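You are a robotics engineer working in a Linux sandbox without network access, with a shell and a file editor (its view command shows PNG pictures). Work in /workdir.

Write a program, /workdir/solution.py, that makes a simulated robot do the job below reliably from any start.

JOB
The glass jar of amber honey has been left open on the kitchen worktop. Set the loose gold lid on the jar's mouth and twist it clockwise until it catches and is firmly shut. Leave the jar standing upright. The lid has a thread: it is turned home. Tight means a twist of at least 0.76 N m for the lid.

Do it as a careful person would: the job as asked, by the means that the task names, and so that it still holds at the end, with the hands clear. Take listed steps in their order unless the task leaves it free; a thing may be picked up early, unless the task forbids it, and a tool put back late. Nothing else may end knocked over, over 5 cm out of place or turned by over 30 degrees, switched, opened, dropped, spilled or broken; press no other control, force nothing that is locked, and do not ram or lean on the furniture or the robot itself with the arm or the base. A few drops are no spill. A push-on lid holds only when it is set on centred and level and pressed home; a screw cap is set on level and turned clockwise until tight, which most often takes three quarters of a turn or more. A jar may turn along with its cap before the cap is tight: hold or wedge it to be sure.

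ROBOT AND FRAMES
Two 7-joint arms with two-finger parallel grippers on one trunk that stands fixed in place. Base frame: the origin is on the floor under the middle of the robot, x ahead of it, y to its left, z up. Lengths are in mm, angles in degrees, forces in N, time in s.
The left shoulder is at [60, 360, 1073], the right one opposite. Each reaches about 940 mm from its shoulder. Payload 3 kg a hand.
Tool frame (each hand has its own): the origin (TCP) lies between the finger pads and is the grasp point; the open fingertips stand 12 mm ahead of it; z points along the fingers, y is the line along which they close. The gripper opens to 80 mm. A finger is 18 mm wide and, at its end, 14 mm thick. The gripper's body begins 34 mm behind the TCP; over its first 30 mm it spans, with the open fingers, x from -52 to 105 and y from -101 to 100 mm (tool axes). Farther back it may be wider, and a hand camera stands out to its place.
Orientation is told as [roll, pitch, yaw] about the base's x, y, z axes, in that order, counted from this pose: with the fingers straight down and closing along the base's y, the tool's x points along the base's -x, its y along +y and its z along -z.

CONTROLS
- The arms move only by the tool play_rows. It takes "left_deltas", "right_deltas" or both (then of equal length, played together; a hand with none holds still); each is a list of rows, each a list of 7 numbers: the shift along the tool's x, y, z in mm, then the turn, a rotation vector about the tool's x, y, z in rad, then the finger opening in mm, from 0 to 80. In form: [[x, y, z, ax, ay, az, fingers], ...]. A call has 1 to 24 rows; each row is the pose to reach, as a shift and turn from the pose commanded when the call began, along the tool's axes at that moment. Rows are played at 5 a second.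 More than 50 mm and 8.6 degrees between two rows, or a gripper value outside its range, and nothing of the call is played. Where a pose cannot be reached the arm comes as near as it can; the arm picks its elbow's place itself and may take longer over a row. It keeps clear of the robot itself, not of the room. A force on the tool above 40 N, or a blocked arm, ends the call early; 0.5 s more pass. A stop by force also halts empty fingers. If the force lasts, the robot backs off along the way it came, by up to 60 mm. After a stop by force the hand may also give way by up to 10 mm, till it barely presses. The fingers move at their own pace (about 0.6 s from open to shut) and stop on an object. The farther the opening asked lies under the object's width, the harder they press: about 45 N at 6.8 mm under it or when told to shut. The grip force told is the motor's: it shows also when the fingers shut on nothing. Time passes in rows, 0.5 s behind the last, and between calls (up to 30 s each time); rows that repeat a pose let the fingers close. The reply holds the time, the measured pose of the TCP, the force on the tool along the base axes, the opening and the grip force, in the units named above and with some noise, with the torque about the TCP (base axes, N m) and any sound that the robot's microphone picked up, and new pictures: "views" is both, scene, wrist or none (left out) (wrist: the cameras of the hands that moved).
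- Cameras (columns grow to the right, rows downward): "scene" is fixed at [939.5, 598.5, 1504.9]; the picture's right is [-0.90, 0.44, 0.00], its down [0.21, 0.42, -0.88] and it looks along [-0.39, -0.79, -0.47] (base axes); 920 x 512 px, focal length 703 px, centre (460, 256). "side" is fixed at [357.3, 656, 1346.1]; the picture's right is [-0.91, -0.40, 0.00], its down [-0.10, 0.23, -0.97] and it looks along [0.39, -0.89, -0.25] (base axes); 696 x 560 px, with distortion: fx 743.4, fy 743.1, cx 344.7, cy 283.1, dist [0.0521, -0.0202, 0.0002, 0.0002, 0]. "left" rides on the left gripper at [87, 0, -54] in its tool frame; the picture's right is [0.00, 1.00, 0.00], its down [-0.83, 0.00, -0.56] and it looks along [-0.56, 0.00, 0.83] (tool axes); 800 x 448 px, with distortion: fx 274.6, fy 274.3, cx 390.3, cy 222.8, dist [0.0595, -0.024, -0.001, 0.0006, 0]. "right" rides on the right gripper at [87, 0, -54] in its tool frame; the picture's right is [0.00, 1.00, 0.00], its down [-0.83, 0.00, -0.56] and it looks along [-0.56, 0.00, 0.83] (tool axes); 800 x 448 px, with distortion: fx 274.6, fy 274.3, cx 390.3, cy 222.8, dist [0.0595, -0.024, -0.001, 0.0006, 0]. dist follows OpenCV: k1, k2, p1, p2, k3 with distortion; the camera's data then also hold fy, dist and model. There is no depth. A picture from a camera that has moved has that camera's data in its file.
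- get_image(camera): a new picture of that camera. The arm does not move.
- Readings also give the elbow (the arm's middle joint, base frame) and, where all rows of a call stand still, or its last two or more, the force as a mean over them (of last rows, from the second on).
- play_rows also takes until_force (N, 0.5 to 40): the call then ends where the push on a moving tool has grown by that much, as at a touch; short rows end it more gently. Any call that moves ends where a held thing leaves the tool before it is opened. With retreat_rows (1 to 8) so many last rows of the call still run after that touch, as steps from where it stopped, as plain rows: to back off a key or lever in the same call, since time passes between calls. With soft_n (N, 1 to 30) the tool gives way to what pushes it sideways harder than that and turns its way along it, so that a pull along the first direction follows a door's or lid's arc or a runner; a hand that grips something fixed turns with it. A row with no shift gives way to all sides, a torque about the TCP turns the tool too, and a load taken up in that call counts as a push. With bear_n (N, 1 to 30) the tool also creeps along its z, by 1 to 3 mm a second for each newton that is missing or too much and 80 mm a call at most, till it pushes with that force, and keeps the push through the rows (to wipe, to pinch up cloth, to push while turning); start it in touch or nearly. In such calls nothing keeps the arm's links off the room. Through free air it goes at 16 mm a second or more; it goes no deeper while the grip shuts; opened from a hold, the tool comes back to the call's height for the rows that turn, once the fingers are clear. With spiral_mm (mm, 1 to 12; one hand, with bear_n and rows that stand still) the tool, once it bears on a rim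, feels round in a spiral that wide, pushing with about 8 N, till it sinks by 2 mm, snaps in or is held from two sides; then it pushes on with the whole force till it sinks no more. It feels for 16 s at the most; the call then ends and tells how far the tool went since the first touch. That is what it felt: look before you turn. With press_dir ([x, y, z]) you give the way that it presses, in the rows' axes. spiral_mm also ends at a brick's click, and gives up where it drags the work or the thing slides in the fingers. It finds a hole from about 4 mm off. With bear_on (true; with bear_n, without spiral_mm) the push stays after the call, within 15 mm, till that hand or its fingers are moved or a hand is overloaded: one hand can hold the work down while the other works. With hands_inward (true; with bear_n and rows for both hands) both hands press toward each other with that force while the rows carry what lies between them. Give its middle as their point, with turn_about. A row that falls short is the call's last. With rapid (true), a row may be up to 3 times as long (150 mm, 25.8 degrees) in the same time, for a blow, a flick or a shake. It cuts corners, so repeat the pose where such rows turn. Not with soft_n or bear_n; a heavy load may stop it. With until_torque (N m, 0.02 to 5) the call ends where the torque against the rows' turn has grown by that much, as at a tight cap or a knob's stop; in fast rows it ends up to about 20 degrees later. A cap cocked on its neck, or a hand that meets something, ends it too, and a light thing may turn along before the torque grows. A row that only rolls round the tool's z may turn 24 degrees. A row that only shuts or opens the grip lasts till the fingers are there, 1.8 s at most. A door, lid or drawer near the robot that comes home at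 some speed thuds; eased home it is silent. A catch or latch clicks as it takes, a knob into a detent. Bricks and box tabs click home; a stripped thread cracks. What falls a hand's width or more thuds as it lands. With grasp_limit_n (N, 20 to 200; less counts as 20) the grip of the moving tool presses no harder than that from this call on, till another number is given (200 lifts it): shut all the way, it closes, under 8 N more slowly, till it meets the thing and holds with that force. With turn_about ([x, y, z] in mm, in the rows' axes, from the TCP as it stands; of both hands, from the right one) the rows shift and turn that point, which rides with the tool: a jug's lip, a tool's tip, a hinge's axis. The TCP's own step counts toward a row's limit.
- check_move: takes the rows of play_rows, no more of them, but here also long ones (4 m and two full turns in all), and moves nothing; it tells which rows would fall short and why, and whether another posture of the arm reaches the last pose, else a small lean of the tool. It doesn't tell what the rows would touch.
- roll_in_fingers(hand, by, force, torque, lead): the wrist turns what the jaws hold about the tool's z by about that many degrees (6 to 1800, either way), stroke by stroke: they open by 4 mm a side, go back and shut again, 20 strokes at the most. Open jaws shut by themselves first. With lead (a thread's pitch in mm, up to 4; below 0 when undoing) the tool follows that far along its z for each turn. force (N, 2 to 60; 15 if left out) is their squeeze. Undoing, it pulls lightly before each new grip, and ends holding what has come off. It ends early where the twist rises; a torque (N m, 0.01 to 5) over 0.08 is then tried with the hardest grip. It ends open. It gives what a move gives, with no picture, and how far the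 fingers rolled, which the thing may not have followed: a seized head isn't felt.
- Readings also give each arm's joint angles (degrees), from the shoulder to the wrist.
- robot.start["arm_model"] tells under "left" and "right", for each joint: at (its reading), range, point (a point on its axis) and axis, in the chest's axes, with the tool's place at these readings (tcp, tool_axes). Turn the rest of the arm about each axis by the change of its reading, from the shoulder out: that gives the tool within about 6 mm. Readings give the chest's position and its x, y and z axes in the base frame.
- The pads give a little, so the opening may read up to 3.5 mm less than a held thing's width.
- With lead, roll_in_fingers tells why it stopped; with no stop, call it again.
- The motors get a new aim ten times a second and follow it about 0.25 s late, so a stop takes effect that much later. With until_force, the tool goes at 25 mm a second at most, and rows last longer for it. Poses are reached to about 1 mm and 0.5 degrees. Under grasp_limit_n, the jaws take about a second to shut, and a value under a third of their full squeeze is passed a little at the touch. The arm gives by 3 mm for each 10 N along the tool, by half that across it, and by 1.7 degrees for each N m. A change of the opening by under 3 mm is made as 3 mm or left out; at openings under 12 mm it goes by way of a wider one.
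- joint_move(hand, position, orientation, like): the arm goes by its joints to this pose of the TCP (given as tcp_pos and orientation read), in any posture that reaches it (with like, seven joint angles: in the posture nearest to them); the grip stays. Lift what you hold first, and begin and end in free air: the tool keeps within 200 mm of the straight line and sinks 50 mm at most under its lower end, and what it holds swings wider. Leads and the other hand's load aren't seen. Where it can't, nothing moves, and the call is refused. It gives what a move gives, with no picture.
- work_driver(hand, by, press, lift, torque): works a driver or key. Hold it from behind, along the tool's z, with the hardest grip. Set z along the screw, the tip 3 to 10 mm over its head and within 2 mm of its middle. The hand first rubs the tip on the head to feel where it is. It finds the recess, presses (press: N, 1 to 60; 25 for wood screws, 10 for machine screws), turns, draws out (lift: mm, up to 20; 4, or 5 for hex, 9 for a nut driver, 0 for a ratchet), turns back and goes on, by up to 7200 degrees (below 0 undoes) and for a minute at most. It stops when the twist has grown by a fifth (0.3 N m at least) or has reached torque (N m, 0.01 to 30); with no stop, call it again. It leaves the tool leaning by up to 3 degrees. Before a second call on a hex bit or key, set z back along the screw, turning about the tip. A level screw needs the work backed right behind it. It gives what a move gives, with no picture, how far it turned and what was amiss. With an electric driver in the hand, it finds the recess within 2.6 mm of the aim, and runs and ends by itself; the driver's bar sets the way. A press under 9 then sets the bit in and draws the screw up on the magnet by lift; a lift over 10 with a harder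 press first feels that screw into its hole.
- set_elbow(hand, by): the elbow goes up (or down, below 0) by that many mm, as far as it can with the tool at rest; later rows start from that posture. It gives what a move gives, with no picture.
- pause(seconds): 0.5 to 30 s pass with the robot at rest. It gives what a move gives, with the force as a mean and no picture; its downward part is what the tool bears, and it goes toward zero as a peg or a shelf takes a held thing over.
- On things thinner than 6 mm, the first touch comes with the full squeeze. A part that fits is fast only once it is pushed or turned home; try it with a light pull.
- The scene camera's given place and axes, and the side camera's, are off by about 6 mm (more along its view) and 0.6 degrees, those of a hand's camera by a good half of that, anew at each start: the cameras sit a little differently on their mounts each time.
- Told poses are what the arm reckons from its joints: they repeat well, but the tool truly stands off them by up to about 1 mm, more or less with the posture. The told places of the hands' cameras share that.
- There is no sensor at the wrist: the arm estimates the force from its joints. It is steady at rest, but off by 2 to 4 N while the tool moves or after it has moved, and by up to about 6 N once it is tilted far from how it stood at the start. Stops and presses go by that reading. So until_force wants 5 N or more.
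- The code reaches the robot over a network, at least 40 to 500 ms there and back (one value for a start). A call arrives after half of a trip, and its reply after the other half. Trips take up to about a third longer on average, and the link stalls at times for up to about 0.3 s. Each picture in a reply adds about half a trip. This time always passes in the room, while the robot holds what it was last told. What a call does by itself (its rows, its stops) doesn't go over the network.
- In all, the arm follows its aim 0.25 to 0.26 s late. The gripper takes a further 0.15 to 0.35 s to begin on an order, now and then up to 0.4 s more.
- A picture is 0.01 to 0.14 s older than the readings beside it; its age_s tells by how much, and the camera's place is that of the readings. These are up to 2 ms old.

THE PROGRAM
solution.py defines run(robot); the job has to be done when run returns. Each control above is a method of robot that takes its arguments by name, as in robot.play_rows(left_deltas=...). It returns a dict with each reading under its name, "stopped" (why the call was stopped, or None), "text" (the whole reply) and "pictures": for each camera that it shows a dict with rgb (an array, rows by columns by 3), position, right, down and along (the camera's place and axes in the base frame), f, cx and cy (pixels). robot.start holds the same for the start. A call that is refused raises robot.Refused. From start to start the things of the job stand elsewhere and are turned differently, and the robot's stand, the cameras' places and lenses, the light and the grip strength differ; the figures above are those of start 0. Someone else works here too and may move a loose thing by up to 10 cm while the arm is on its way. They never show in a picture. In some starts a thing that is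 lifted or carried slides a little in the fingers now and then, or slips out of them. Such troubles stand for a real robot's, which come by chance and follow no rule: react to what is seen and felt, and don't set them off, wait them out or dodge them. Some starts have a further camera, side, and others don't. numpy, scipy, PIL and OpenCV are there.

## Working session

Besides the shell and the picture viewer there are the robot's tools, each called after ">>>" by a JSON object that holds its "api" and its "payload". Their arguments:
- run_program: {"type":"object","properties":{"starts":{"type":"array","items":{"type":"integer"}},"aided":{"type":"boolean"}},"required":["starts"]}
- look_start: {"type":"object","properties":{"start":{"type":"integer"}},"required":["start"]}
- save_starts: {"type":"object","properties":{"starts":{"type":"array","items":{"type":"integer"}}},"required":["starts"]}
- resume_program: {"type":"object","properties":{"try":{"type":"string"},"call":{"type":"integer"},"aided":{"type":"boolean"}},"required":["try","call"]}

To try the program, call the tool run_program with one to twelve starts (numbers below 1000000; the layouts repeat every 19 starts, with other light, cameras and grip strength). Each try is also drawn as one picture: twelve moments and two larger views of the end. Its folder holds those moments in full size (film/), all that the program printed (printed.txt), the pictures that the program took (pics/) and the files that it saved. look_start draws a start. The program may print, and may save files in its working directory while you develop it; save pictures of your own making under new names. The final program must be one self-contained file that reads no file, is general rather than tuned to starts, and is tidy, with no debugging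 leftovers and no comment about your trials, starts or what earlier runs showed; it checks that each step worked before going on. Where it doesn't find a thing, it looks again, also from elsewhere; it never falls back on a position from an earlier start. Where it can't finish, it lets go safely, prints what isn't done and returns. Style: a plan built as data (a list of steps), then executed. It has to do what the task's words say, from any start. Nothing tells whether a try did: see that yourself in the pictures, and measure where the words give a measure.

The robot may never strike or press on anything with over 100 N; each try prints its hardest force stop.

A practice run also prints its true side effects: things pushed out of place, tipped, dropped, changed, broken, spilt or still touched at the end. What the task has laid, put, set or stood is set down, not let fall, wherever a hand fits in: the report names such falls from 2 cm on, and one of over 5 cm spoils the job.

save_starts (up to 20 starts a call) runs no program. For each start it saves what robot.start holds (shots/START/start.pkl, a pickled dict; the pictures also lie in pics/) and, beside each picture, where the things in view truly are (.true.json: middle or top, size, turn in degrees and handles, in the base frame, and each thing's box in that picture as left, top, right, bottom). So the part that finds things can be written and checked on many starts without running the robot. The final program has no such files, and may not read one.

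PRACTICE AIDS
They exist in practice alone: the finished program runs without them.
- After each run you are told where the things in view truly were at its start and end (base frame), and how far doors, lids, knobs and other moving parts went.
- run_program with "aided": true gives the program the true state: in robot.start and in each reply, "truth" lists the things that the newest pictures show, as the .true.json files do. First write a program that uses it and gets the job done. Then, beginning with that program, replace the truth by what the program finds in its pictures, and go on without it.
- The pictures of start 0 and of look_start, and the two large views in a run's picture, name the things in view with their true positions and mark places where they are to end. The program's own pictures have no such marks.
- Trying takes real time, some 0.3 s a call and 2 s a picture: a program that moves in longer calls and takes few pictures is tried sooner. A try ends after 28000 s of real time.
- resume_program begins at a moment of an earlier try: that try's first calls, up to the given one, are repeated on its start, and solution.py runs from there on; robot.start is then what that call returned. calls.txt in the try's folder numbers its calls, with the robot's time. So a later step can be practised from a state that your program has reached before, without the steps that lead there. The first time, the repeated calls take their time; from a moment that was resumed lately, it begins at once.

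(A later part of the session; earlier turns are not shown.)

```bash
cd /workdir/runs/010_start2; ls; cut -c1-210 trace.txt | sed -n '7,140p'
```

```text
calls.txt
film
film.png
notes.pkl
pics
printed.txt
solution.py
trace.txt
   TEXT ["left joints allow a turn about the tool's z of: [140.0, -190.0]", "right joints allow a turn about the tool's z of: [190.0, -140.0]"]
     7.6 left  [ 699.6  200.1 1212.1  -85.1   -0.2] err [-0.4  0.1 -0.6 -0.1 -0.2] F [ 0.5  1.1 -1.1] Tz 0.19 0.03 w 80.1 0.0 
     7.6 right [ 700.8 -200.1 1212.3   84.9    0.1] err [ 0.8 -0.1 -0.4 -0.1  0.1] F [-0.6 -1.  -1.2] Tz 0.19 0.03 w 80.1 0.0 
   TEXT ['taken']
   TEXT ['taken']
   TEXT ["left joints allow a turn about the tool's z of: [40.0, -310.0]", "right joints allow a turn about the tool's z of: [310.0, -40.0]"]
    12.6 left  [ 810.1  149.6 1208.7 -194.9  -35. ] err [ 0.1 -0.4  1.   0.1 -0. ] F [ 1.9  1.1 -1.1] Tz 0.05 -0.22 w 80.1 0.0 
    12.6 right [ 810.2 -149.5 1208.6  194.8  -34.7] err [ 0.2  0.5  0.9 -0.2  0.3] F [ 0.6  1.7 -4.2] Tz 0.05 -0.22 w 80.1 0.0 
   TEXT ['taken']
   TEXT ['taken']
   TEXT ["left joints allow a turn about the tool's z of: [170.0, -150.0]", "right joints allow a turn about the tool's z of: [150.0, -170.0]"]
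    19.9 left  [ 609.   234.6 1188.2  -43.2   14.3] err [ 39.  -15.4  10.5 -18.2  -5.7] F [-0.8 -1.   1.1] Tz -0.05 -0.09 w 80.1 0.0 
    19.9 right [ 609.1 -236.1 1186.7   43.4   14.3] err [39.1 13.9  9.  18.4 -5.7] F [-2.5 -1.3 -1.5] Tz -0.05 -0.09 w 80.1 0.1 
   TEXT ["left joints allow a turn about the tool's z of: [240.0, -140.0]", "right joints allow a turn about the tool's z of: [170.0, -200.0]"]
    22.2 left  [ 570.3  251.  1176.9  -25.2   20.1] err [ 0.3  1.  -0.8 -0.2  0.1] F [ 0.5 -0.9  0.9] Tz -0.09 -0.16 w 80.1 0.1 
    22.2 right [ 570.2 -250.6 1177.8   24.8   20. ] err [ 0.2 -0.6  0.1 -0.2  0. ] F [ 0.5  0.9 -4.2] Tz -0.09 -0.16 w 80.1 0.1 
   TEXT ['taken']
   TEXT ['taken']
survey 909.3104313992449 575.0 {'left': array([ 3.5,  2. , -0.7,  0. ,  0. ,  0.1]), 'right': array([ 3.4,  0.1, -5.1, -0.1, -0.3, -0.3])}
== take the hands clear
== find the jar and the lid
  SEE find jar [ 799.4 -131.9  909.3] sure 0.53 err [ 0.4 -0.9 -0.7] tilt 0 yaw -152.0 
  SEE find lid [732.1  71.8 909.3] sure 0.84 err [ 2.1  0.8 -0.7] tilt 0 yaw 90.0 
== choose where to work
layout Layout(carry=Carry(hand='right', grip=array([ 799.4, -131.9, 1005.7,    0. ,   10. ]), route=[array([0., 0., 8.]), array([-62.2,  15.9,   8. ]), array([-124.4,   31.9,    8. ])]), hold=array([ 674.6, -10
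== bring the jar within reach of both hands
   TEXT ["right joints allow a turn about the tool's z of: [100.0, -240.0]"]
    35.6 right [ 785.3 -130.9 1084.1    0.     9.9] err [-0.2  1.  -0.4  0.  -0.1] F [-0.4 -0.4 -2.6] Tz -0.22 0.01 w 80.1 0.0 
   TEXT ['taken']
  SEE close jar [ 799.  -130.7  909.3] sure 0.57 err [ 0.   0.3 -0.7] tilt 0 yaw -152.0 
   TEXT ["right joints allow a turn about the tool's z of: [100.0, -250.0]"]
    40.7 right [ 799.3 -131.4 1005.7    0.     9.9] err [ 0.3 -0.7  0.   0.  -0.1] F [-0.2  1.1 -2.5] Tz -0.21 -0.01 w 80.1 0.1 
   TEXT ["right joints allow a turn about the tool's z of: [100.0, -250.0]"]
    42.1 right [ 799.2 -130.8 1006.6    0.1   10. ] err [-0.1  0.6  0.9  0.1  0.1] F [-0.4  0.9 -2.2] Tz -0.2 -0.06 w 53.2 36.1 
   TEXT ["right joints allow a turn about the tool's z of: [100.0, -260.0]"]
    44.6 right [ 726.1 -113.7 1012.5   -0.1    9.9] err [ 51.1 -13.7  -1.2  -0.1  -0.1] F [ 1.2 -0.8 -2.4] Tz -0.01 -0.06 w 0.0 0.0 stopped in row 9 (right hand): the held thing left the tool; the commanded pos
Could not bring the jar within reach of both hands: the move was stopped: stopped in row 9 (right hand): the held thing left the tool; the commanded pose is now the measured one
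== take the hands clear
   TEXT ["right joints allow a turn about the tool's z of: [100.0, -260.0]"]
    46.0 right [ 726.  -113.1 1013.    -0.     9.9] err [-0.1  0.6  0.5  0.1  0. ] F [ 1.1 -0.6 -2.2] Tz -0.01 -0.04 w 79.8 0.0 
   TEXT ["right joints allow a turn about the tool's z of: [170.0, -200.0]"]
    49.5 right [ 574.9 -250.7 1178.3   25.    20.3] err [-0.1 -0.7 -1.  -0.   0.3] F [ 0.3  0.6 -1. ] Tz 0.0 -0.06 w 79.8 0.0 
== find the jar and the lid
   TEXT ['taken']
   TEXT ['taken']
  SEE find jar [ 779.2 -126.6  909.3] sure 0.46 err [ 0.2 -1.6 -0.7] tilt 0 yaw -161.0 
  SEE find lid [731.4  73.6 909.3] sure 0.66 err [ 1.4  2.6 -0.7] tilt 0 yaw 90.0 
== choose where to work
layout Layout(carry=Carry(hand='right', grip=array([ 779.2, -126.6, 1005.7,    0. ,   10. ]), route=[array([0., 0., 8.]), array([-52.1,  13.3,   8. ]), array([-104.2,   26.6,    8. ])]), hold=array([ 674.6, -10
== bring the jar within reach of both hands
   TEXT ["right joints allow a turn about the tool's z of: [100.0, -250.0]"]
    55.4 right [ 765.5 -126.9 1083.6    0.1    9.8] err [ 0.2 -0.3 -0.9  0.1 -0.2] F [ 0.7 -0.1 -2. ] Tz 0.1 -0.03 w 79.8 0.0 
   TEXT ['taken']
  SEE close jar [ 778.8 -125.2  909.3] sure 0.62 err [-0.2 -0.2 -0.7] tilt 0 yaw -161.0 
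   TEXT ["right joints allow a turn about the tool's z of: [100.0, -250.0]"]
    60.5 right [ 778.3 -124.9 1006.2   -0.3    9.9] err [-0.5  0.3  0.5 -0.3 -0.1] F [-0.3 -0.4 -2.6] Tz 0.17 0.03 w 79.8 0.1 
   TEXT ["right joints allow a turn about the tool's z of: [100.0, -250.0]"]
    62.3 right [ 778.2 -124.9 1006.    -0.3    9.9] err [-0.1  0.  -0.2  0.  -0. ] F [-0.2 -0.7 -2.7] Tz 0.18 0.0 w 52.4 36.3 
   TEXT ["right joints allow a turn about the tool's z of: [90.0, -260.0]"]
    66.2 right [ 675.4 -100.5 1013.2   -0.    10. ] err [ 0.4 -0.5 -0.5 -0.   0. ] F [ 2.1 -1.3 -1.6] Tz -0.04 -0.09 w 51.5 35.5 
   TEXT ["right joints allow a turn about the tool's z of: [90.0, -260.0]"]
    67.5 right [ 676.2 -100.3 1013.5   -0.    10.2] err [ 0.8  0.2 93.2 -0.   0.2] F [ 0.9 -2.1 -1.4] Tz 0.02 -0.09 w 51.5 34.1 stopped in row 3 (right hand): the force on the tool changed by as much as was ask
   TEXT ["right joints allow a turn about the tool's z of: [90.0, -260.0]"]
    69.7 right [ 675.3 -100.2 1012.1   -0.    10.3] err [-0.9  0.1 -1.4 -0.   0.1] F [ 0.  -1.3 -2.7] Tz 0.04 -0.1 w 80.1 0.1 
   TEXT ["right joints allow a turn about the tool's z of: [170.0, -200.0]"]
    72.6 right [ 575.4 -251.4 1178.7   25.1   20. ] err [ 0.4 -1.4 -0.6  0.1  0. ] F [ 0.9  0.6 -3.1] Tz -0.06 -0.09 w 80.1 0.1 
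== hold the jar
   TEXT ["right joints allow a turn about the tool's z of: [60.0, -260.0]"]
    78.9 right [ 605.3 -184.1 1157.   -94.8  -81.7] err [-62.4  -0.2 185.9   0.2   0.3] F [-1.5 -0.5 -1.5] Tz 0.05 -0.2 w 80.1 0.0 
   TEXT ["right joints allow a turn about the tool's z of: [70.0, -250.0]"]
    81.0 right [ 668.  -183.6  970.6  -95.1  -82.1] err [ 0.3  0.3 -0.5 -0.1 -0.1] F [ 0.  -1.9 -2.6] Tz 0.01 0.05 w 80.1 0.1 
   TEXT ['taken']
  SEE close jar [ 710.4 -123.7  909.3] sure 0.22 err [-25.6 -22.7  -0.7] tilt 0 yaw -168.0 
Could not hold the jar: it is no longer where it was seen
== take the hands clear
   TEXT ["right joints allow a turn about the tool's z of: [80.0, -240.0]"]
    87.7 right [ 575.1 -249.8 1179.1  -22.1  -20.1] err [  0.1   0.2  -0.2 -47.1 -40.1] F [-1.3 -2.2 -0.5] Tz 0.03 -0.03 w 80.1 0.1 
   TEXT ["right joints allow a turn about the tool's z of: [170.0, -200.0]"]
    90.4 right [ 575.5 -250.1 1178.9   25.    20. ] err [ 0.5 -0.1 -0.4  0.  -0. ] F [ 2.3 -1.8 -1.8] Tz -0.02 0.04 w 80.1 0.0 
== find the jar and the lid
   TEXT ['taken']
   TEXT ['taken']
  SEE find jar [ 735.  -102.5  909.3] sure 0.51 err [-1.  -1.5 -0.7] tilt 0 yaw -168.0 
  SEE find lid [731.4  73.6 909.3] sure 0.73 err [ 1.4  2.6 -0.7] tilt 0 yaw 90.0 
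== choose where to work
layout Layout(carry=Carry(hand='right', grip=array([ 735. , -102.5, 1004.3,    0. ,    0. ]), route=[array([0., 0., 8.]), array([-30. ,   1.2,   8. ]), array([-60. ,   2.5,   8. ])]), hold=array([ 674.6, -104.9
== bring the jar within reach of both hands
   TEXT ["right joints allow a turn about the tool's z of: [100.0, -250.0]"]
    96.4 right [ 736.2 -101.9 1085.7    0.1    0.3] err [1.2 0.6 1.4 0.1 0.3] F [-1.1 -0.7 -0.1] Tz -0.01 -0.07 w 80.1 0.0 
   TEXT ['taken']
  SEE close jar [ 736.4 -101.6  909.3] sure 0.65 err [ 0.4 -0.6 -0.7] tilt 0 yaw -168.0 
   TEXT ["right joints allow a turn about the tool's z of: [100.0, -250.0]"]
   101.7 right [ 735.9 -101.5 1004.7    0.1   -0.2] err [-0.5  0.1  0.4  0.1 -0.2] F [-1.4 -0.6 -1.8] Tz -0.08 0.04 w 80.1 0.0 
   TEXT ["right joints allow a turn about the tool's z of: [100.0, -250.0]"]
   103.5 right [ 735.8 -101.2 1004.9    0.1   -0.2] err [-0.1  0.3  0.2  0.   0. ] F [-1.3 -0.5 -1.8] Tz -0.08 0.05 w 52.1 36.3 
   TEXT ["right joints allow a turn about the tool's z of: [90.0, -260.0]"]
   105.8 right [ 674.7 -100.8 1011.3   -0.3    0. ] err [-0.3 -0.8 -1.  -0.3  0. ] F [ 1.1 -0.3 -5. ] Tz 0.0 -0.02 w 52.1 36.3 
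   TEXT ["right joints allow a turn about the tool's z of: [90.0, -260.0]"]
   107.4 right [ 675.6 -100.3 1005.2   -0.3    0.1] err [ 0.9  0.5 84.9  0.   0.1] F [ 0.3  0.2 -3.6] Tz 0.0 0.04 w 52.1 35.8 stopped in row 4 (right hand): the force on the tool changed by as much as was asked
   TEXT ["right joints allow a turn about the tool's z of: [90.0, -260.0]"]
   108.8 right [ 675.1 -100.2 1005.3   -0.3    0.1] err [-0.5  0.1  0.1  0.   0. ] F [-0.5  0.6 -1.1] Tz 0.0 0.06 w 80.1 0.0 
   TEXT ["right joints allow a turn about the tool's z of: [170.0, -200.0]"]
   112.3 right [ 575.  -249.3 1179.1   25.    20.1] err [ 0.   0.7 -0.2 -0.   0.1] F [-0.1 -1.4 -1.2] Tz -0.02 -0.02 w 80.1 0.2 
== hold the jar
   TEXT ["right joints allow a turn about the tool's z of: [60.0, -260.0]"]
   118.6 right [ 604.7 -184.3 1156.7  -94.7  -82.2] err [-63.   -0.4 185.6   0.3  -0.2] F [ 0.2  0.8 -2.5] Tz 0.05 0.08 w 80.1 0.1 
   TEXT ["right joints allow a turn about the tool's z of: [70.0, -250.0]"]
   121.4 right [ 669.  -184.   971.3  -95.1  -81.7] err [ 1.3 -0.1  0.2 -0.1  0.3] F [-1.6  0.1 -3.1] Tz -0.01 -0.13 w 80.1 0.0 
   TEXT ['taken']
  SEE close jar [ 676.1 -105.6  909.3] sure 0.48 err [ 1.1 -5.6 -0.7] tilt 0 yaw -168.0 
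   TEXT ["right joints allow a turn about the tool's z of: [70.0, -240.0]"]
   126.4 right [ 675.7 -111.   960.1  -95.1  -82.2] err [ 0.1 -0.4  0.1 -0.1 -0.2] F [-0.7 -1.  -2.2] Tz -0.02 -0.01 w 80.1 0.1 
   TEXT ["right joints allow a turn about the tool's z of: [70.0, -240.0]"]
   127.8 right [ 675.4 -110.9  960.2  -95.1  -82.3] err [-0.3  0.1  0.1  0.  -0.1] F [-0.7 -0.6 -1.7] Tz -0.02 -0.05 w 67.5 36.5 
   TEXT ['taken']
  SEE rim jar [ 676.6 -103.2  909.6] sure 0.76 err [ 0.6 -3.2 -0.4] tilt 0 yaw -168.0 
== pick up the lid
   TEXT ["left joints allow a turn about the tool's z of: [250.0, -140.0]"]
   131.4 left  [702.3  81.5 999.1 -15.   21.9] err [-0.1  0.1 -0.4  0.  -0.1] F [-0.6  1.  -0.1] Tz -0.05 0.0 w 80.1 0.0 
   TEXT ['taken']
  SEE close lid [732.2  72.  909.3] sure 0.77 err [ 2.2  1.  -0.7] tilt 0 yaw 90.0 
   TEXT ["left joints allow a turn about the tool's z of: [250.0, -140.0]"]
   136.7 left  [732.7  71.7 925.6 -15.   21.9] err [ 0.5 -0.3  0.3  0.  -0.1] F [2.8 0.  0.4] Tz 0.17 0.01 w 80.1 0.1 
   TEXT ["left joints allow a turn about the tool's z of: [250.0, -140.0]"]
   138.6 left  [732.8  72.  925.8 -15.   21.9] err [0.1 0.3 0.2 0.  0. ] F [2.9 0.2 0.9] Tz 0.12 0.03 w 57.7 36.1 
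   TEXT ["left joints allow a turn about the tool's z of: [200.0, -170.0]"]
   142.8 left  [ 675.8 -103.4 1033.2  -69.8   21.9] err [-0.8 -0.2 -0.6  0.2  0. ] F [-0.4 -2.5  0.7] Tz 0.01 -0.04 w 57.7 36.0 
== set the lid on the mouth
   TEXT ['taken']
  SEE hover lid [ 676.3 -101.6 1016.6] sure 0.88 err [ 1.3 -0.6 -0.4] tilt 0 yaw 35.0 axis [-0.1  0.2] [ 0.3 -1.6 -8. ] -0.19
   TEXT ["left joints allow a turn about the tool's z of: [200.0, -170.0]"]
   144.7 left  [ 676.5 -105.2 1025.1  -69.8   21.9] err [ 0.4 -0.2 -0.1  0.   0. ] F [ 0.7 -1.1 -0.3] Tz 0.16 -0.04 w 57.7 36.5 
   TEXT ['taken']
  SEE hover lid [ 677.2 -103.4 1008.9] sure 0.82 err [ 1.2 -0.4 -1.1] tilt 0 yaw 35.0 axis [0.1 0.6] [-0.7  0.2 -0.2] -0.55
```

View /workdir/runs/010_start2/film.png

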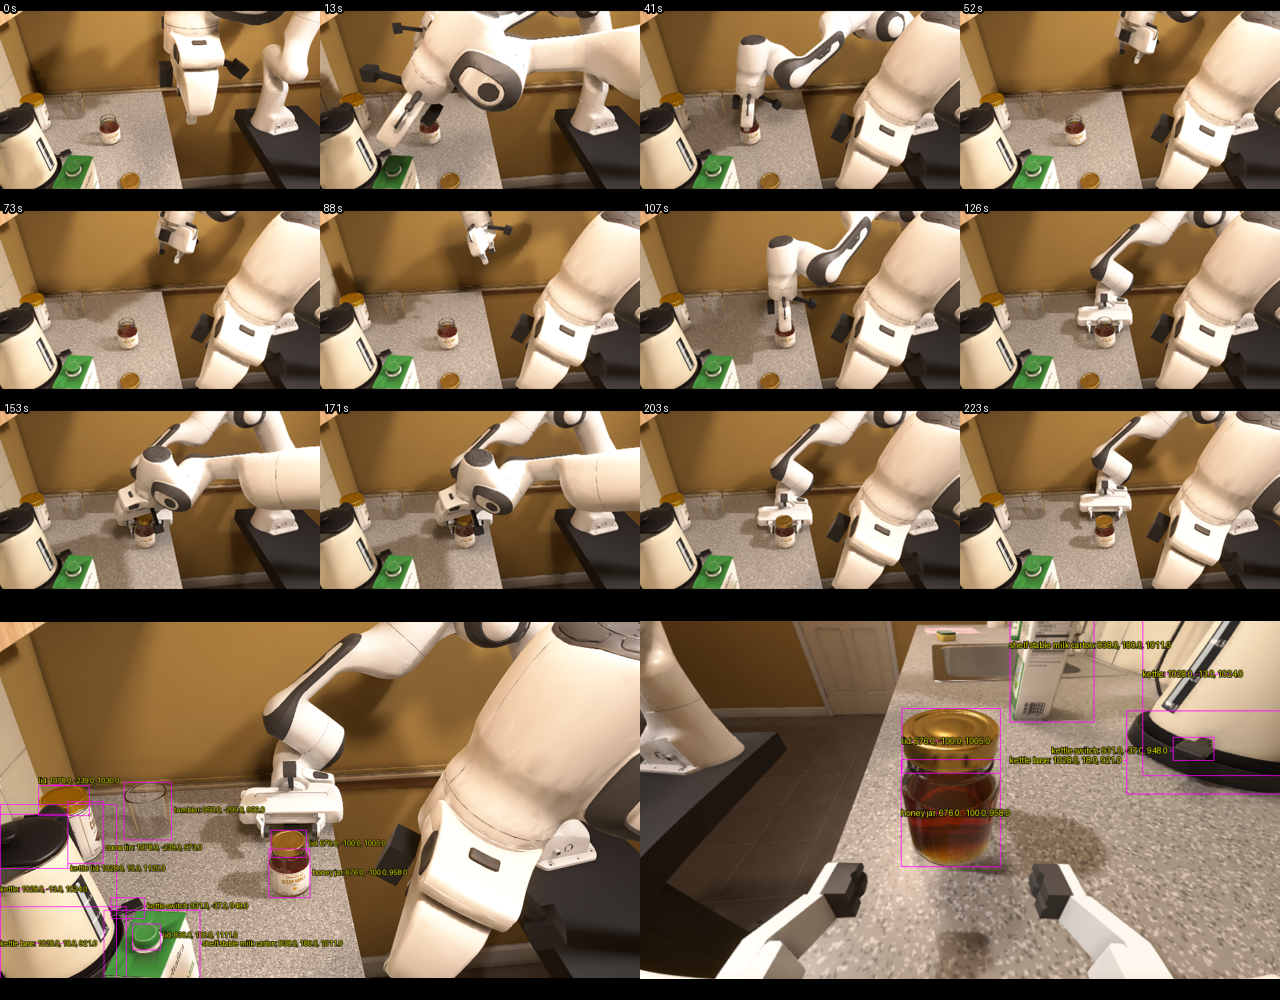

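```bash
cd /workdir/dev; wc -l p_*.py; cat p_head.py p_view.py p_fit.py
```

```text
   83 p_fit.py
   71 p_head.py
  257 p_job.py
   88 p_plan.py
   66 p_robot.py
   37 p_robot0.py
   88 p_room.py
   28 p_trace.py
  150 p_view.py
  868 total
import itertools
from collections import namedtuple

import cv2
import numpy as np
from scipy import ndimage
from scipy.spatial.transform import Rotation

UP = np.array([0.0, 0.0, 1.0])
FINGERS_DOWN = np.diag([-1.0, 1.0, -1.0])
SIDE = {"left": 1, "right": -1}
OPEN, SHUT = 80.0, 0.0
LEVEL, UPRIGHT, FREE = np.eye(6)[:2], np.eye(6)[:3], np.eye(6)[:5]

RIM_HEIGHT = 96.0           # of the jar's mouth over its foot
SEAT_DEPTH = 7.5            # how far the lid sinks over the mouth before its thread takes
TIGHT, TIGHT_AIM = 0.76, 1.0
STAND_OFF = 80.0            # how far back from a grip a hand stops to look
TWIST_TILT = 22.0           # keeps the twisting hand off the holding hand's camera
STROKE = (45.0, -25.0)      # yaws of the twisting hand against the holding hand


class Setback(Exception):
    """A step did not work out."""


def check(condition, complaint):
    if not condition:
        raise Setback(complaint)


def unit(vectors):
    return vectors / np.linalg.norm(vectors, axis=-1, keepdims=True)


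def turn(vector):
    """Rotation matrix of a rotation vector (rad)."""
    return cv2.Rodrigues(np.asarray(vector, float))[0]


def attitude(pose):
    """Tool axes of poses (x, y, z, yaw, tilt).

    At yaw 0 the camera is on the robot's side of the hand; a tilt above 0 lowers the camera.
    """
    angles = pose[..., 3:].reshape(-1, 2) * [1, -1]
    return Rotation.from_euler("ZY", angles, degrees=True).as_matrix().reshape(*pose.shape[:-1], 3, 3) @ FINGERS_DOWN


def pose_at(place, yaw, tilt):
    return np.array([*place, yaw, tilt], float)


def shifted(pose, shift):
    moved = pose.copy()
    moved[..., :3] += shift
    return moved


def backed(pose, distance):
    """The pose that lies this far back along the fingers."""
    return shifted(pose, -distance * attitude(pose)[..., 2])


def through(start, waypoints, step=40.0, angle=7.0):
    """Evenly spaced poses along straight lines from just after start through the waypoints."""
    path = []
    for a, b in zip([start, *waypoints], waypoints):
        count = max(1, np.linalg.norm((b - a)[:3]) / step, np.linalg.norm((b - a)[3:]) / angle)
        path += list(np.linspace(a, b, int(np.ceil(count)) + 1)[1:])
    return path

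class View:
    """A hand camera's picture, with its mount's error (shift, turn; camera axes) taken out."""

    def __init__(self, hand, picture, mount):
        self.hand, self.picture = hand, picture
        self.told = np.array([picture[k] for k in ("right", "down", "along")], float).T
        self.matrix = np.array([[picture["f"], 0, picture["cx"]],
                                [0, picture.get("fy", picture["f"]), picture["cy"]], [0, 0, 1.0]])
        self.dist = np.array(picture.get("dist", np.zeros(5)), float)
        self.log = np.log(picture["rgb"].astype(np.float32) + 6)
        self.set_mount(mount)

    def set_mount(self, mount):
        self.place = self.picture["position"] + self.told @ mount[:3]
        self.axes = self.told @ turn(np.radians(mount[3:]))

    def set_white(self, white):
        """Maps of how gold, how amber and how dark each pixel is; `white` is the worktop's colour."""
        soft = cv2.GaussianBlur(self.log, (0, 0), 0.6) - white
        red, yellow = soft[..., 0] - soft[..., 1], soft[..., 1] - soft[..., 2]
        gold = yellow - 1.5 * np.maximum(red - 0.35, 0) + 3 * np.minimum(red + 0.05, 0)
        self.tint = {"gold": np.clip(gold, 0, 0.8), "amber": np.clip(red - 0.3 * yellow, 0, 0.5),
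                     "dark": -0.6 * soft.mean(2)}

    def grain_size(self, point):
        """The width of a pixel at a point, in mm."""
        return np.linalg.norm(point - self.place) / self.matrix[0, 0]

    def project(self, points):
        """Pixels of points; -1 for those outside the picture."""
        local = (points - self.place) @ self.axes
        depth = np.maximum(local[..., 2], 1e-3)
        x, y = np.clip(local[..., 0] / depth, -9, 9), np.clip(local[..., 1] / depth, -9, 9)
        k1, k2, p1, p2, k3 = self.dist
        r2 = x * x + y * y
        gain = 1 + r2 * (k1 + r2 * (k2 + r2 * k3))
        u = self.matrix[0, 0] * (x * gain + 2 * p1 * x * y + p2 * (r2 + 2 * x * x)) + self.matrix[0, 2]
        v = self.matrix[1, 1] * (y * gain + p1 * (r2 + 2 * y * y) + 2 * p2 * x * y) + self.matrix[1, 2]
        rows, columns = self.log.shape[:2]
        inside = (local[..., 2] > 5) & (r2 < 2.6) & (u > 1) & (u < columns - 2) & (v > 1) & (v < rows - 2)
        return np.where(inside[..., None], np.stack([u, v], -1), -1).astype(np.float32)


def sample(image, pixels):
    return cv2.remap(image, pixels, None, cv2.INTER_LINEAR, borderMode=cv2.BORDER_CONSTANT)


CELL = 2.0
MAP_X, MAP_Y = np.arange(340, 1260, CELL), np.arange(-460, 460, CELL)


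def plane(z, every=1):
    x, y = np.meshgrid(MAP_X[::every], MAP_Y[::every], indexing="ij")
    return np.stack([x, y, np.full_like(x, z)], -1)


def grain(view, z):
    """The fine pattern that a view shows on the level plane at z, as a map; 0 where unseen."""
    pixels = view.project(plane(z))
    grey = sample(view.log.mean(2), pixels)
    band = cv2.GaussianBlur(grey, (0, 0), 0.8) - cv2.GaussianBlur(grey, (0, 0), 2.2)
    band /= np.sqrt(cv2.GaussianBlur(band * band, (0, 0), 2.0) + 1e-5)
    return band * ndimage.minimum_filter(pixels[..., 0] >= 0, 5)


def same_spots(first, second, reach, half=11, pitch=24):
    """Places (x, y) in two grain maps that show the same spot."""
    found, edge = [], half + reach
    for i, j in itertools.product(*(range(edge, n - edge, pitch) for n in first.shape)):
        patch = first[i - half:i + half + 1, j - half:j + half + 1]
        if not patch.all() or not second[i, j]:
            continue
        score = cv2.matchTemplate(second[i - edge:i + edge + 1, j - edge:j + edge + 1], patch, cv2.TM_CCOEFF_NORMED)
        a, b = np.unravel_index(score.argmax(), score.shape)
        if score[a, b] < 0.6 or min(a, b) == 0 or max(a, b) == 2 * reach or (score > 0.7 * score[a, b]).sum() > 12:
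            continue
        fine = [0.5 * (s[0] - s[2]) / (s[0] - 2 * s[1] + s[2]) for s in (score[a - 1:a + 2, b], score[a, b - 1:b + 2])]
        here = np.array([MAP_X[i], MAP_Y[j]])
        found.append([here, here + CELL * (np.array([a, b]) + fine - reach)])
    return np.array(found).reshape(-1, 2, 2)


def rough_height(first, second):
    """Height of the level surface on which two views agree most."""
    heights = np.arange(780.0, 1050.0, 15.0)
    counts = [len(same_spots(grain(first, z), grain(second, z), 6, pitch=36)) for z in heights]
    return heights[np.argmax(ndimage.gaussian_filter1d(np.array(counts, float), 0.7))], max(counts)


def calibrate(views, z):
    """The worktop's height and the cameras' mount errors that make the views agree on its pattern.

    Unknowns: the height, six numbers for each mount, and six more for each view's own small error.
    """
    spread = np.r_[50.0, np.tile([3, 3, 3, 0.4, 0.4, 0.4], 2), np.tile([0.5, 0.5, 0.5, 0.06, 0.06, 0.06], len(views))]
    columns = [np.r_[0, 1 + 6 * (view.hand == "right") + np.arange(6), 13 + 6 * k + np.arange(6)]
               for k, view in enumerate(views)]
    guess = np.zeros(len(spread))

    def landing(k, rays, own):
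        """Where rays of view k meet the worktop, for the unknowns `own` of that view."""
        views[k].set_mount(own[1:7] + own[7:])
        rays = rays @ views[k].axes.T
        return (views[k].place[:2] + rays[:, :2] * (z + own[0] - views[k].place[2]) / rays[:, 2:]).ravel()

    for reach in (10, 3):
        height = z + guess[0]
        maps = [grain(view, height) for view in views]
        pairs = []
        for pair in itertools.combinations(range(len(views)), 2):
            spots = same_spots(maps[pair[0]], maps[pair[1]], reach)
            spots = np.concatenate([spots, np.full((len(spots), 2, 1), height)], 2)
            pairs.append([(k, (spots[:, n] - views[k].place) @ views[k].axes) for n, k in enumerate(pair)])
        for _ in range(4):
            normal, pull = np.diag(spread ** -2), -guess / spread ** 2
            for pair in pairs:
                gap, slope = 0, np.zeros((2 * len(pair[0][1]), len(guess)))
                for sign, (k, rays) in zip((1, -1), pair):
                    own = guess[columns[k]]
                    here = landing(k, rays, own)
                    gap = gap + sign * here
                    slope[:, columns[k]] += sign * np.array([landing(k, rays, own + d) - here
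                                                             for d in 0.01 * np.eye(13)]).T / 0.01
                weight = 1 / (1 + (gap / 1.5) ** 2)
                normal, pull = normal + slope.T @ (slope * weight[:, None]), pull - slope.T @ (gap * weight)
            guess = guess + np.linalg.solve(normal, pull)
        for k, view in enumerate(views):
            view.set_mount(guess[columns[k]][1:7] + guess[columns[k]][7:])
    return z + guess[0], {"left": guess[1:7], "right": guess[7:13]}


def bare_worktop(views, z):
    """For each view, the map cells where it sees the worktop itself, as another view from well apart does."""
    maps = [grain(view, z) for view in views]
    seen = [np.zeros(m.shape, bool) for m in maps]
    for i, j in itertools.combinations(range(len(views)), 2):
        if np.linalg.norm(views[i].place - views[j].place) > 150:
            agree = cv2.GaussianBlur(maps[i] * maps[j], (0, 0), 4.0) > 0.45
            agree = ndimage.binary_opening(agree, np.ones((3, 3)), iterations=3)
            seen[i] |= agree
            seen[j] |= agree
    return seen


def first_broad(marks, bare, breadth):
    """The mark of the first row of a map from which on the worktop is seen to be this broad."""
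    broad = ndimage.minimum_filter1d(bare.sum(1), 31, origin=-15) * CELL > breadth
    check(broad.any(), "the worktop is not in sight")
    return marks[np.argmax(broad)]


# A shape is a list of parts. A part is the hull of some circles (radius, height over the thing's foot)
# together with the View map in which it stands out.
Part = namedtuple("Part", "rings tint")
LID = [Part([(29.7, 0.0), (29.7, 12.0), (28.0, 14.0)], "gold")]
RIM = [Part([(27.5, 94.5), (26.5, 96.0)], "dark")]
JAR = [Part([(33.0, 56.0), (33.0, 59.0)], "amber"), Part([(31.0, 4.0), (33.0, 8.0), (33.0, 59.0)], "amber")] + RIM


def outline(view, part, foot, axes=np.eye(3), count=120):
    """Points on a part's silhouette, and the directions that lead out of it across the line of sight."""
    angle = np.linspace(0, 2 * np.pi, 72, endpoint=False)
    points = foot + np.concatenate([np.c_[r * np.cos(angle), r * np.sin(angle), np.full(72, h)]
                                    for r, h in part.rings]) @ axes.T
    sight = unit(points.mean(0) - view.place)
    across = np.linalg.svd(sight[None])[2][1:]
    flat = (points - view.place) @ across.T / ((points - view.place) @ sight)[:, None]
    corners = cv2.convexHull((1e3 * flat).astype(np.float32), returnPoints=False).ravel()
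    corners = np.r_[corners, corners[0]]
    run = np.r_[0, np.cumsum(np.linalg.norm(np.diff(flat[corners], axis=0), axis=1))]
    marks = np.linspace(0, run[-1], count, endpoint=False)
    edge = np.stack([np.interp(marks, run, points[corners, k]) for k in range(3)], 1)
    out = unit(np.cross(np.roll(edge, -1, 0) - np.roll(edge, 1, 0), edge - view.place))
    return edge, out * np.sign(np.sum(out * (edge - edge.mean(0))))


def contrast(view, part, edge, out, gap):
    """How much more of the part's tint lies just inside these edge points than just outside."""
    inner, outer = view.project(edge - gap * out), view.project(edge + gap * out)
    tint = view.tint[part.tint]
    return np.clip(sample(tint, inner) - sample(tint, outer), -0.3, 0.3) * (inner[..., 0] >= 0) * (outer[..., 0] >= 0)


def fit(views, shape, foot, moves=LEVEL, span=12.0):
    """Fit a shape's outline. `moves` lists the shifts and turns (6-vectors) that it is free to make.

    Returns its foot, its axes and the share of the outline that lies on a clear edge, view by view.
    """
    axes = np.eye(3)
    pairs = list(itertools.product(views, shape))
    for stride, count in ((span / 6, 6), (span / 24, 4)):
        shifts = stride * np.array(list(itertools.product(range(-count, count + 1), range(-count, count + 1), [0])))
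        total = 0
        for view, part in pairs:
            edge, out = outline(view, part, foot)
            gap = max(stride, 2 * view.grain_size(foot))
            total = total + contrast(view, part, edge + shifts[:, None], out, gap).sum(1)
        foot = foot + shifts[np.argmax(total)]
    for reach in (3.0, 2.0, 1.2, 0.8, 0.8):
        slopes, offsets, weights = [], [], []
        for view, part in pairs:
            edge, out = outline(view, part, foot, axes)
            pixel = view.grain_size(foot)
            along = np.linspace(-1, 1, 41) * max(reach, 3 * pixel)
            profile = contrast(view, part, edge + along[:, None, None] * out, out, 1.5 * pixel)
            profile = ndimage.gaussian_filter(profile, (3.0, 0.6), mode=("nearest", "wrap"))
            best = profile.argmax(0)
            offsets.append(along[best])
            weights.append(np.clip(profile.max(0) / 0.08 - 0.4, 0, 1) * (best > 0) * (best < 40)
                           / (1 + (2 * along[best] / along[-1]) ** 2) ** 2)
            slopes.append(np.c_[out, np.cross(edge - foot, out)] @ moves.T)
        slope, offset, weight = map(np.concatenate, (slopes, offsets, weights))
        step = np.linalg.solve(slope.T @ (slope * weight[:, None]) + 0.05 * np.eye(len(moves)),
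                               slope.T @ (offset * weight)) @ moves
        foot, axes = foot + step[:3], turn(step[3:]) @ axes
    return foot, axes, (weight > 0.2).reshape(len(views), -1).mean(1)


def search(views, shape, z, region):
    """Foot of the best match for a shape that stands on the map cells `region`, and how sure that is."""
    height = shape[0].rings[-1][1] - 3
    cells = plane(z + height, 2)
    votes = sum(sample(view.tint[shape[0].tint], view.project(cells)) for view in views) / len(views)
    votes = cv2.GaussianBlur(votes, (0, 0), 4) * region[::2, ::2]
    peaks = np.argwhere((votes == ndimage.maximum_filter(votes, 11)) & (votes > 0.04))
    best, sure = None, 0.0
    for i, j in sorted(peaks, key=lambda peak: -votes[tuple(peak)])[:5]:
        foot, _, shares = fit(views, shape, cells[i, j] - height * UP, span=36)
        share = np.sort(shares)[len(shares) // 2:].mean()
        if share > sure:
            best, sure = foot, share
    return best, sure
```

```bash
cd /workdir/dev; cat p_room.py p_plan.py p_robot.py
```

```text
# The open hand and its wrist as balls: x, y, z in the tool's axes, and radius.
HAND_BALLS = np.array([(0, side * y, z, r) for side in (-1, 1)
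                       for y, z, r in [(47, 2, 12), (58, -18, 14), (40, -58, 25), (80, -58, 25), (40, -88, 25),
                                       (80, -88, 25), (55, -140, 35)]]
                      + [(0, 0, -58, 25), (-36, 0, -62, 22), (93, 0, -66, 21), (50, 0, -88, 25), (0, 0, -135, 50),
                         (0, 0, -207, 62)], float)
WRIST_BACK, WRIST_OFFSET, ARM_LENGTH = 207.0, 88.0, 717.0
VOXEL = 4 * CELL


def balls_and_reach(hand, poses):
    """Balls that cover a hand and its forearm's end in these poses, and how much reach the arm has to spare."""
    axes = attitude(poses)
    fingers = axes[..., 2]
    wrist = poses[..., :3] - WRIST_BACK * fingers
    shoulder = np.array([60.0, 360.0 * SIDE[hand], 1073.0])
    inward = unit(np.cross(fingers, np.cross(shoulder - wrist, fingers)))
    forearm = wrist + WRIST_OFFSET * inward
    centres = np.concatenate([poses[..., None, :3] + HAND_BALLS[:, :3] @ np.swapaxes(axes, -1, -2),
                              forearm[..., None, :]], -2)
    radii = np.broadcast_to(np.r_[HAND_BALLS[:, 3], 62][:, None], (*centres.shape[:-1], 1))
    return np.concatenate([centres, radii], -1), ARM_LENGTH - np.linalg.norm(forearm - shoulder, axis=-1)


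class Worktop:
    """The worktop's height, its front edge and its colour, and the room that the things on it leave free."""

    def __init__(self, views, z):
        seen = bare_worktop(views, z)
        self.z, self.bare = z, np.sum(seen, 0) >= 3
        self.edge = first_broad(MAP_X, self.bare, 150) + 7
        end = first_broad(MAP_Y, np.sum(seen, 0).T >= 4, 180)
        self.area = (MAP_X[:, None] > self.edge) & (MAP_Y > end)
        self.white = {}
        for hand in SIDE:
            colours = np.concatenate([sample(view.log, view.project(plane(z)))[cells]
                                      for view, cells in zip(views, seen) if view.hand == hand])
            self.white[hand] = np.median(colours - colours.mean(1, keepdims=True), 0)

        # Space is solid unless the worktop was seen through it, or it lies well away from any thing's foot.
        self.voxels = np.stack(np.meshgrid(MAP_X[::4], MAP_Y[::4], z + np.arange(4, 500, VOXEL), indexing="ij"), -1)
        feet = ~self.bare & (MAP_X[:, None] > self.edge + 60) & (MAP_Y > end + 40)
        near = ndimage.distance_transform_edt(~ndimage.binary_opening(feet, iterations=4)) * CELL < 40
        self.solid = near[::4, ::4, None] & (self.voxels[..., 2] < z + 250)
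        for view, cells in zip(views, seen):
            rays = self.voxels[self.solid] - view.place
            ends = view.place[:2] + rays[:, :2] * (z - view.place[2]) / np.minimum(rays[:, 2:], -1)
            self.solid[self.solid] = ~ndimage.map_coordinates(cells, (ends - self.voxels[0, 0, 0, :2]).T / CELL, order=0)
        self.distance = None

    def leave_out(self, feet):
        """Take the things of the job out of the map: they move, and are reckoned with one by one."""
        for foot in feet:
            self.solid[np.linalg.norm(self.voxels[:, :, 0, :2] - foot[:2], axis=-1) < 50] = False
        pieces, _ = ndimage.label(self.solid)
        self.solid &= np.isin(pieces, pieces[..., :6])
        # Wall cupboards hang over the back of a worktop.
        cupboard = (self.voxels[..., 0] > self.edge + 230) & (self.voxels[..., 2] > self.z + 480)
        self.distance = ndimage.distance_transform_edt(~(self.solid | cupboard)) * VOXEL - 10

    def clearance(self, points):
        cells = np.moveaxis(points - self.voxels[0, 0, 0], -1, 0) / VOXEL
        return ndimage.map_coordinates(self.distance, cells, order=1, mode="nearest")

    def room(self, hand, poses, others):
        """For each pose, the least of its clearances, also from the balls `others`, and of its spare reach."""
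        balls, reach = balls_and_reach(hand, poses)
        apart = np.linalg.norm(balls[..., None, :3] - others[:, :3], axis=-1) - others[:, 3]
        free = np.minimum(self.clearance(balls[..., :3]), apart.min(-1, initial=np.inf)) - balls[..., 3]
        return np.minimum(free.min(-1), reach - 10)

    def parked(self, hand):
        return pose_at([self.edge, 250 * SIDE[hand], self.z + 270], -25 * SIDE[hand], 20)

    def way_in(self, hand, grips):
        """Waypoints from the parked pose to each of the grips; the last but one is the pose for looking."""
        look = backed(grips, STAND_OFF)
        above = shifted(look, np.maximum(self.z + 200 - look[..., 2:3], 0) * UP)
        gate = above.copy()
        gate[..., :3] = self.parked(hand)[:3]
        gate[..., 1] = SIDE[hand] * np.clip(SIDE[hand] * above[..., 1], 100, 250)
        return [gate, above, look, grips]

    def room_along(self, hand, waypoints, others):
        waypoints = np.broadcast_arrays(*waypoints)
        return np.min([self.room(hand, np.linspace(a, b, 4), others) for a, b in zip(waypoints, waypoints[1:])], (0, 1))


# Things as balls: x, y, z from the foot, and radius.
JAR_BALLS = np.array([(0, 0, 25, 40), (0, 0, 55, 40), (0, 0, 85, 33)], float)
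LID_BALLS = np.array([(0, 0, -12, 38)], float)
NOTHING = np.zeros((0, 4))
CARRY = 8.0 * UP

Carry = namedtuple("Carry", "hand grip route")
Layout = namedtuple("Layout", "carry hold pick")


def standing(balls, foot):
    return balls + np.r_[foot, 0]


def top_grips(foot, floor, yaws, tilts):
    """Grips from above on a round thing, with the fingertips' lowest corner `floor` over its foot."""
    angles = np.array(list(itertools.product(yaws, tilts)), float)
    tilt = np.radians(angles[:, 1:])
    return np.c_[foot + (floor + 12 * np.cos(tilt) + 9 * np.abs(np.sin(tilt))) * UP, angles]


def side_grip(foot, yaw):
    """The grip that holds the jar's body from the side, with the camera up."""
    return backed(pose_at(foot + 50 * UP, yaw, -82), 5)


def twist_grip(foot, yaw):
    """The grip on the lid as it sits on the jar."""
    return top_grips(foot, RIM_HEIGHT - 13, [yaw], [TWIST_TILT])[0]


def way_across(pick, jar, hold):
    """Waypoints that take a picked lid up, beside the jar, away from the holding hand, and over the mouth."""
    lifted = shifted(pick, (RIM_HEIGHT + 12) * UP)
    over = lifted.copy()
    over[..., :2], over[..., 3] = jar[:2], hold[3] + 25
    return [lifted, shifted(over, 60 * attitude(hold)[:, 2] * [1, 1, 0]), over]


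def lid_pick(top, lid, jar, hold):
    """The left hand's best grip on the lying lid while the right hand holds the jar, and the room it has."""
    grips = top_grips(lid, 1.5, range(-180, 61, 15), (TWIST_TILT, 30))
    others = np.r_[standing(JAR_BALLS, jar), balls_and_reach("right", hold)[0]]
    room = top.room_along("left", top.way_in("left", grips) + way_across(grips, jar, hold)[:2], others)
    best = np.argmax(np.minimum(room, 20) - 0.5 * grips[:, 4] - 0.03 * np.abs(grips[:, 3] - hold[3] - 25))
    return grips[best], room[best]


def jar_carries(top, jar, spot, lid):
    """Ways to take the jar by its neck, low over the worktop and round the lid, to a spot."""
    aside = unit(np.cross(spot - jar, UP))
    for swerve in (0, 40, -40, 80, -80, 120, -120):
        route = [CARRY, (spot - jar) / 2 + swerve * aside + CARRY, spot - jar + CARRY]
        feet = jar + np.concatenate([np.linspace(a, b, 12) for a, b in zip(route, route[1:])])
        gaps = np.minimum(np.linalg.norm(feet - lid, axis=1) - 65, top.clearance(feet + 50 * UP) - 35)
        if gaps.min() >= min(15, gaps[0] - 1) and feet[:, 0].min() >= min(top.edge + 50, jar[0]):
            break
    else:
        return []
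    choices = []
    for hand, other in itertools.permutations(SIDE):
        grips = top_grips(jar, RIM_HEIGHT - 13, -SIDE[hand] * np.arange(-60, 181, 15), range(-40, 41, 10))
        way = top.way_in(hand, grips) + [shifted(grips, shift) for shift in route]
        way += top.way_in(hand, shifted(grips, spot - jar))[::-1]
        room = top.room_along(hand, way, balls_and_reach(other, top.parked(other))[0])
        choices += [(0.3 * abs(grip[4]) + 0.05 * abs(grip[3]) - min(free, 30), Carry(hand, grip, route))
                    for grip, free in zip(grips, room) if free > 0]
    return [carry for _, carry in sorted(choices, key=lambda choice: choice[0])[:3]]


def layouts(top, jar, lid):
    """Places for the jar where both hands can work on it, best first, each with the grips that it takes."""
    spots = [np.array([top.edge + x, y, top.z]) for x in (70, 100, 130) for y in range(-100, 141, 30)]
    choices = []
    for spot, yaw in itertools.product([jar] * int(jar[1] > -110) + spots, (-105, -95, -85, -75)):
        hold = side_grip(spot, yaw)
        room = min(top.room_along("right", top.way_in("right", hold), standing(LID_BALLS, lid)),
                   top.room_along("left", [twist_grip(spot, yaw + angle) for angle in STROKE], NOTHING),
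                   np.linalg.norm(spot - lid) - 90)
        if room > 0:
            pick, pick_room = lid_pick(top, lid, spot, hold)
            trouble = 0.2 * abs(yaw + 90) + (0 if spot is jar else 12 + 0.02 * np.linalg.norm(spot - jar))
            choices += [(trouble - min(room, pick_room, 20), spot, hold, pick)] * int(pick_room > 0)
    for _, spot, hold, pick in sorted(choices, key=lambda choice: choice[0]):
        for carry in [None] if spot is jar else jar_carries(top, jar, spot, lid):
            yield Layout(carry, hold, pick)


class Hands:
    """Both arms, with their latest readings."""

    def __init__(self, robot):
        self.robot, self.state = robot, dict(robot.start)
        self.opening = {hand: OPEN for hand in SIDE}

    def read(self, hand, name):
        return np.array(self.state[f"{hand}_{name}"], float)

    def axes(self, hand):
        return Rotation.from_euler("xyz", self.read(hand, "orientation"), degrees=True).as_matrix() @ FINGERS_DOWN

    def pose(self, hand):
        _, closing, fingers = self.axes(hand).T
        lowest = -180 - 45 * SIDE[hand]
        yaw = (np.degrees(np.arctan2(-closing[0], closing[1])) - lowest) % 360 + lowest
        tilt = np.degrees(np.arctan2(np.cross(closing, UP) @ fingers, -fingers[2]))
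        return pose_at(self.read(hand, "tcp_pos"), yaw, tilt)

    def rows(self, hand, path):
        place, axes = self.read(hand, "tcp_pos"), self.axes(hand)
        return [np.r_[(pose[:3] - place) @ axes, Rotation.from_matrix(axes.T @ attitude(pose)).as_rotvec(),
                      self.opening[hand]].tolist() for pose in path]

    def reaches(self, hand, waypoints):
        rows = self.rows(hand, through(self.pose(hand), waypoints, 1000, 60))
        return "every row is in reach" in self.robot.check_move(**{hand + "_deltas": rows})["text"]

    def play(self, paths, **options):
        """Play a path for one hand or for each. Returns why it was stopped, or None."""
        count = max(map(len, paths.values()))
        for first in range(0, count, 24):
            marks = range(first, min(first + 24, count))
            rows = {hand + "_deltas": self.rows(hand, [path[min(k, len(path) - 1)] for k in marks])
                    for hand, path in paths.items()}
            self.state.update(self.robot.play_rows(**rows, views="none", **options))
            trace(self, paths, options)
            if self.state["stopped"]:
                break
        return self.state["stopped"]

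    def travel(self, step=40.0, **waypoints):
        """Move through free air."""
        stop = self.play({hand: through(self.pose(hand), way, step) + [way[-1]] for hand, way in waypoints.items()})
        check(not stop, f"the move was stopped: {stop}")
        for hand, way in waypoints.items():
            check(np.abs(self.pose(hand) - way[-1]).max() < 6, f"the {hand} hand fell short of its goal")

    def feel(self, hand, goal, force):
        """Move gently toward a pose. Returns why it was stopped, as at a touch, or None."""
        return self.play({hand: through(self.pose(hand), [goal], 4.0)}, until_force=force)

    def set_fingers(self, hand, opening):
        """Open or shut the fingers. Returns the width at which they came to rest."""
        self.opening[hand] = opening
        self.play({hand: [self.pose(hand)]})
        return self.read(hand, "gripper_width")

    def rest(self, seconds):
        self.state.update(self.robot.pause(seconds=seconds))

    def picture(self, hand):
        return self.robot.get_image(camera=hand)["pictures"][hand]
```

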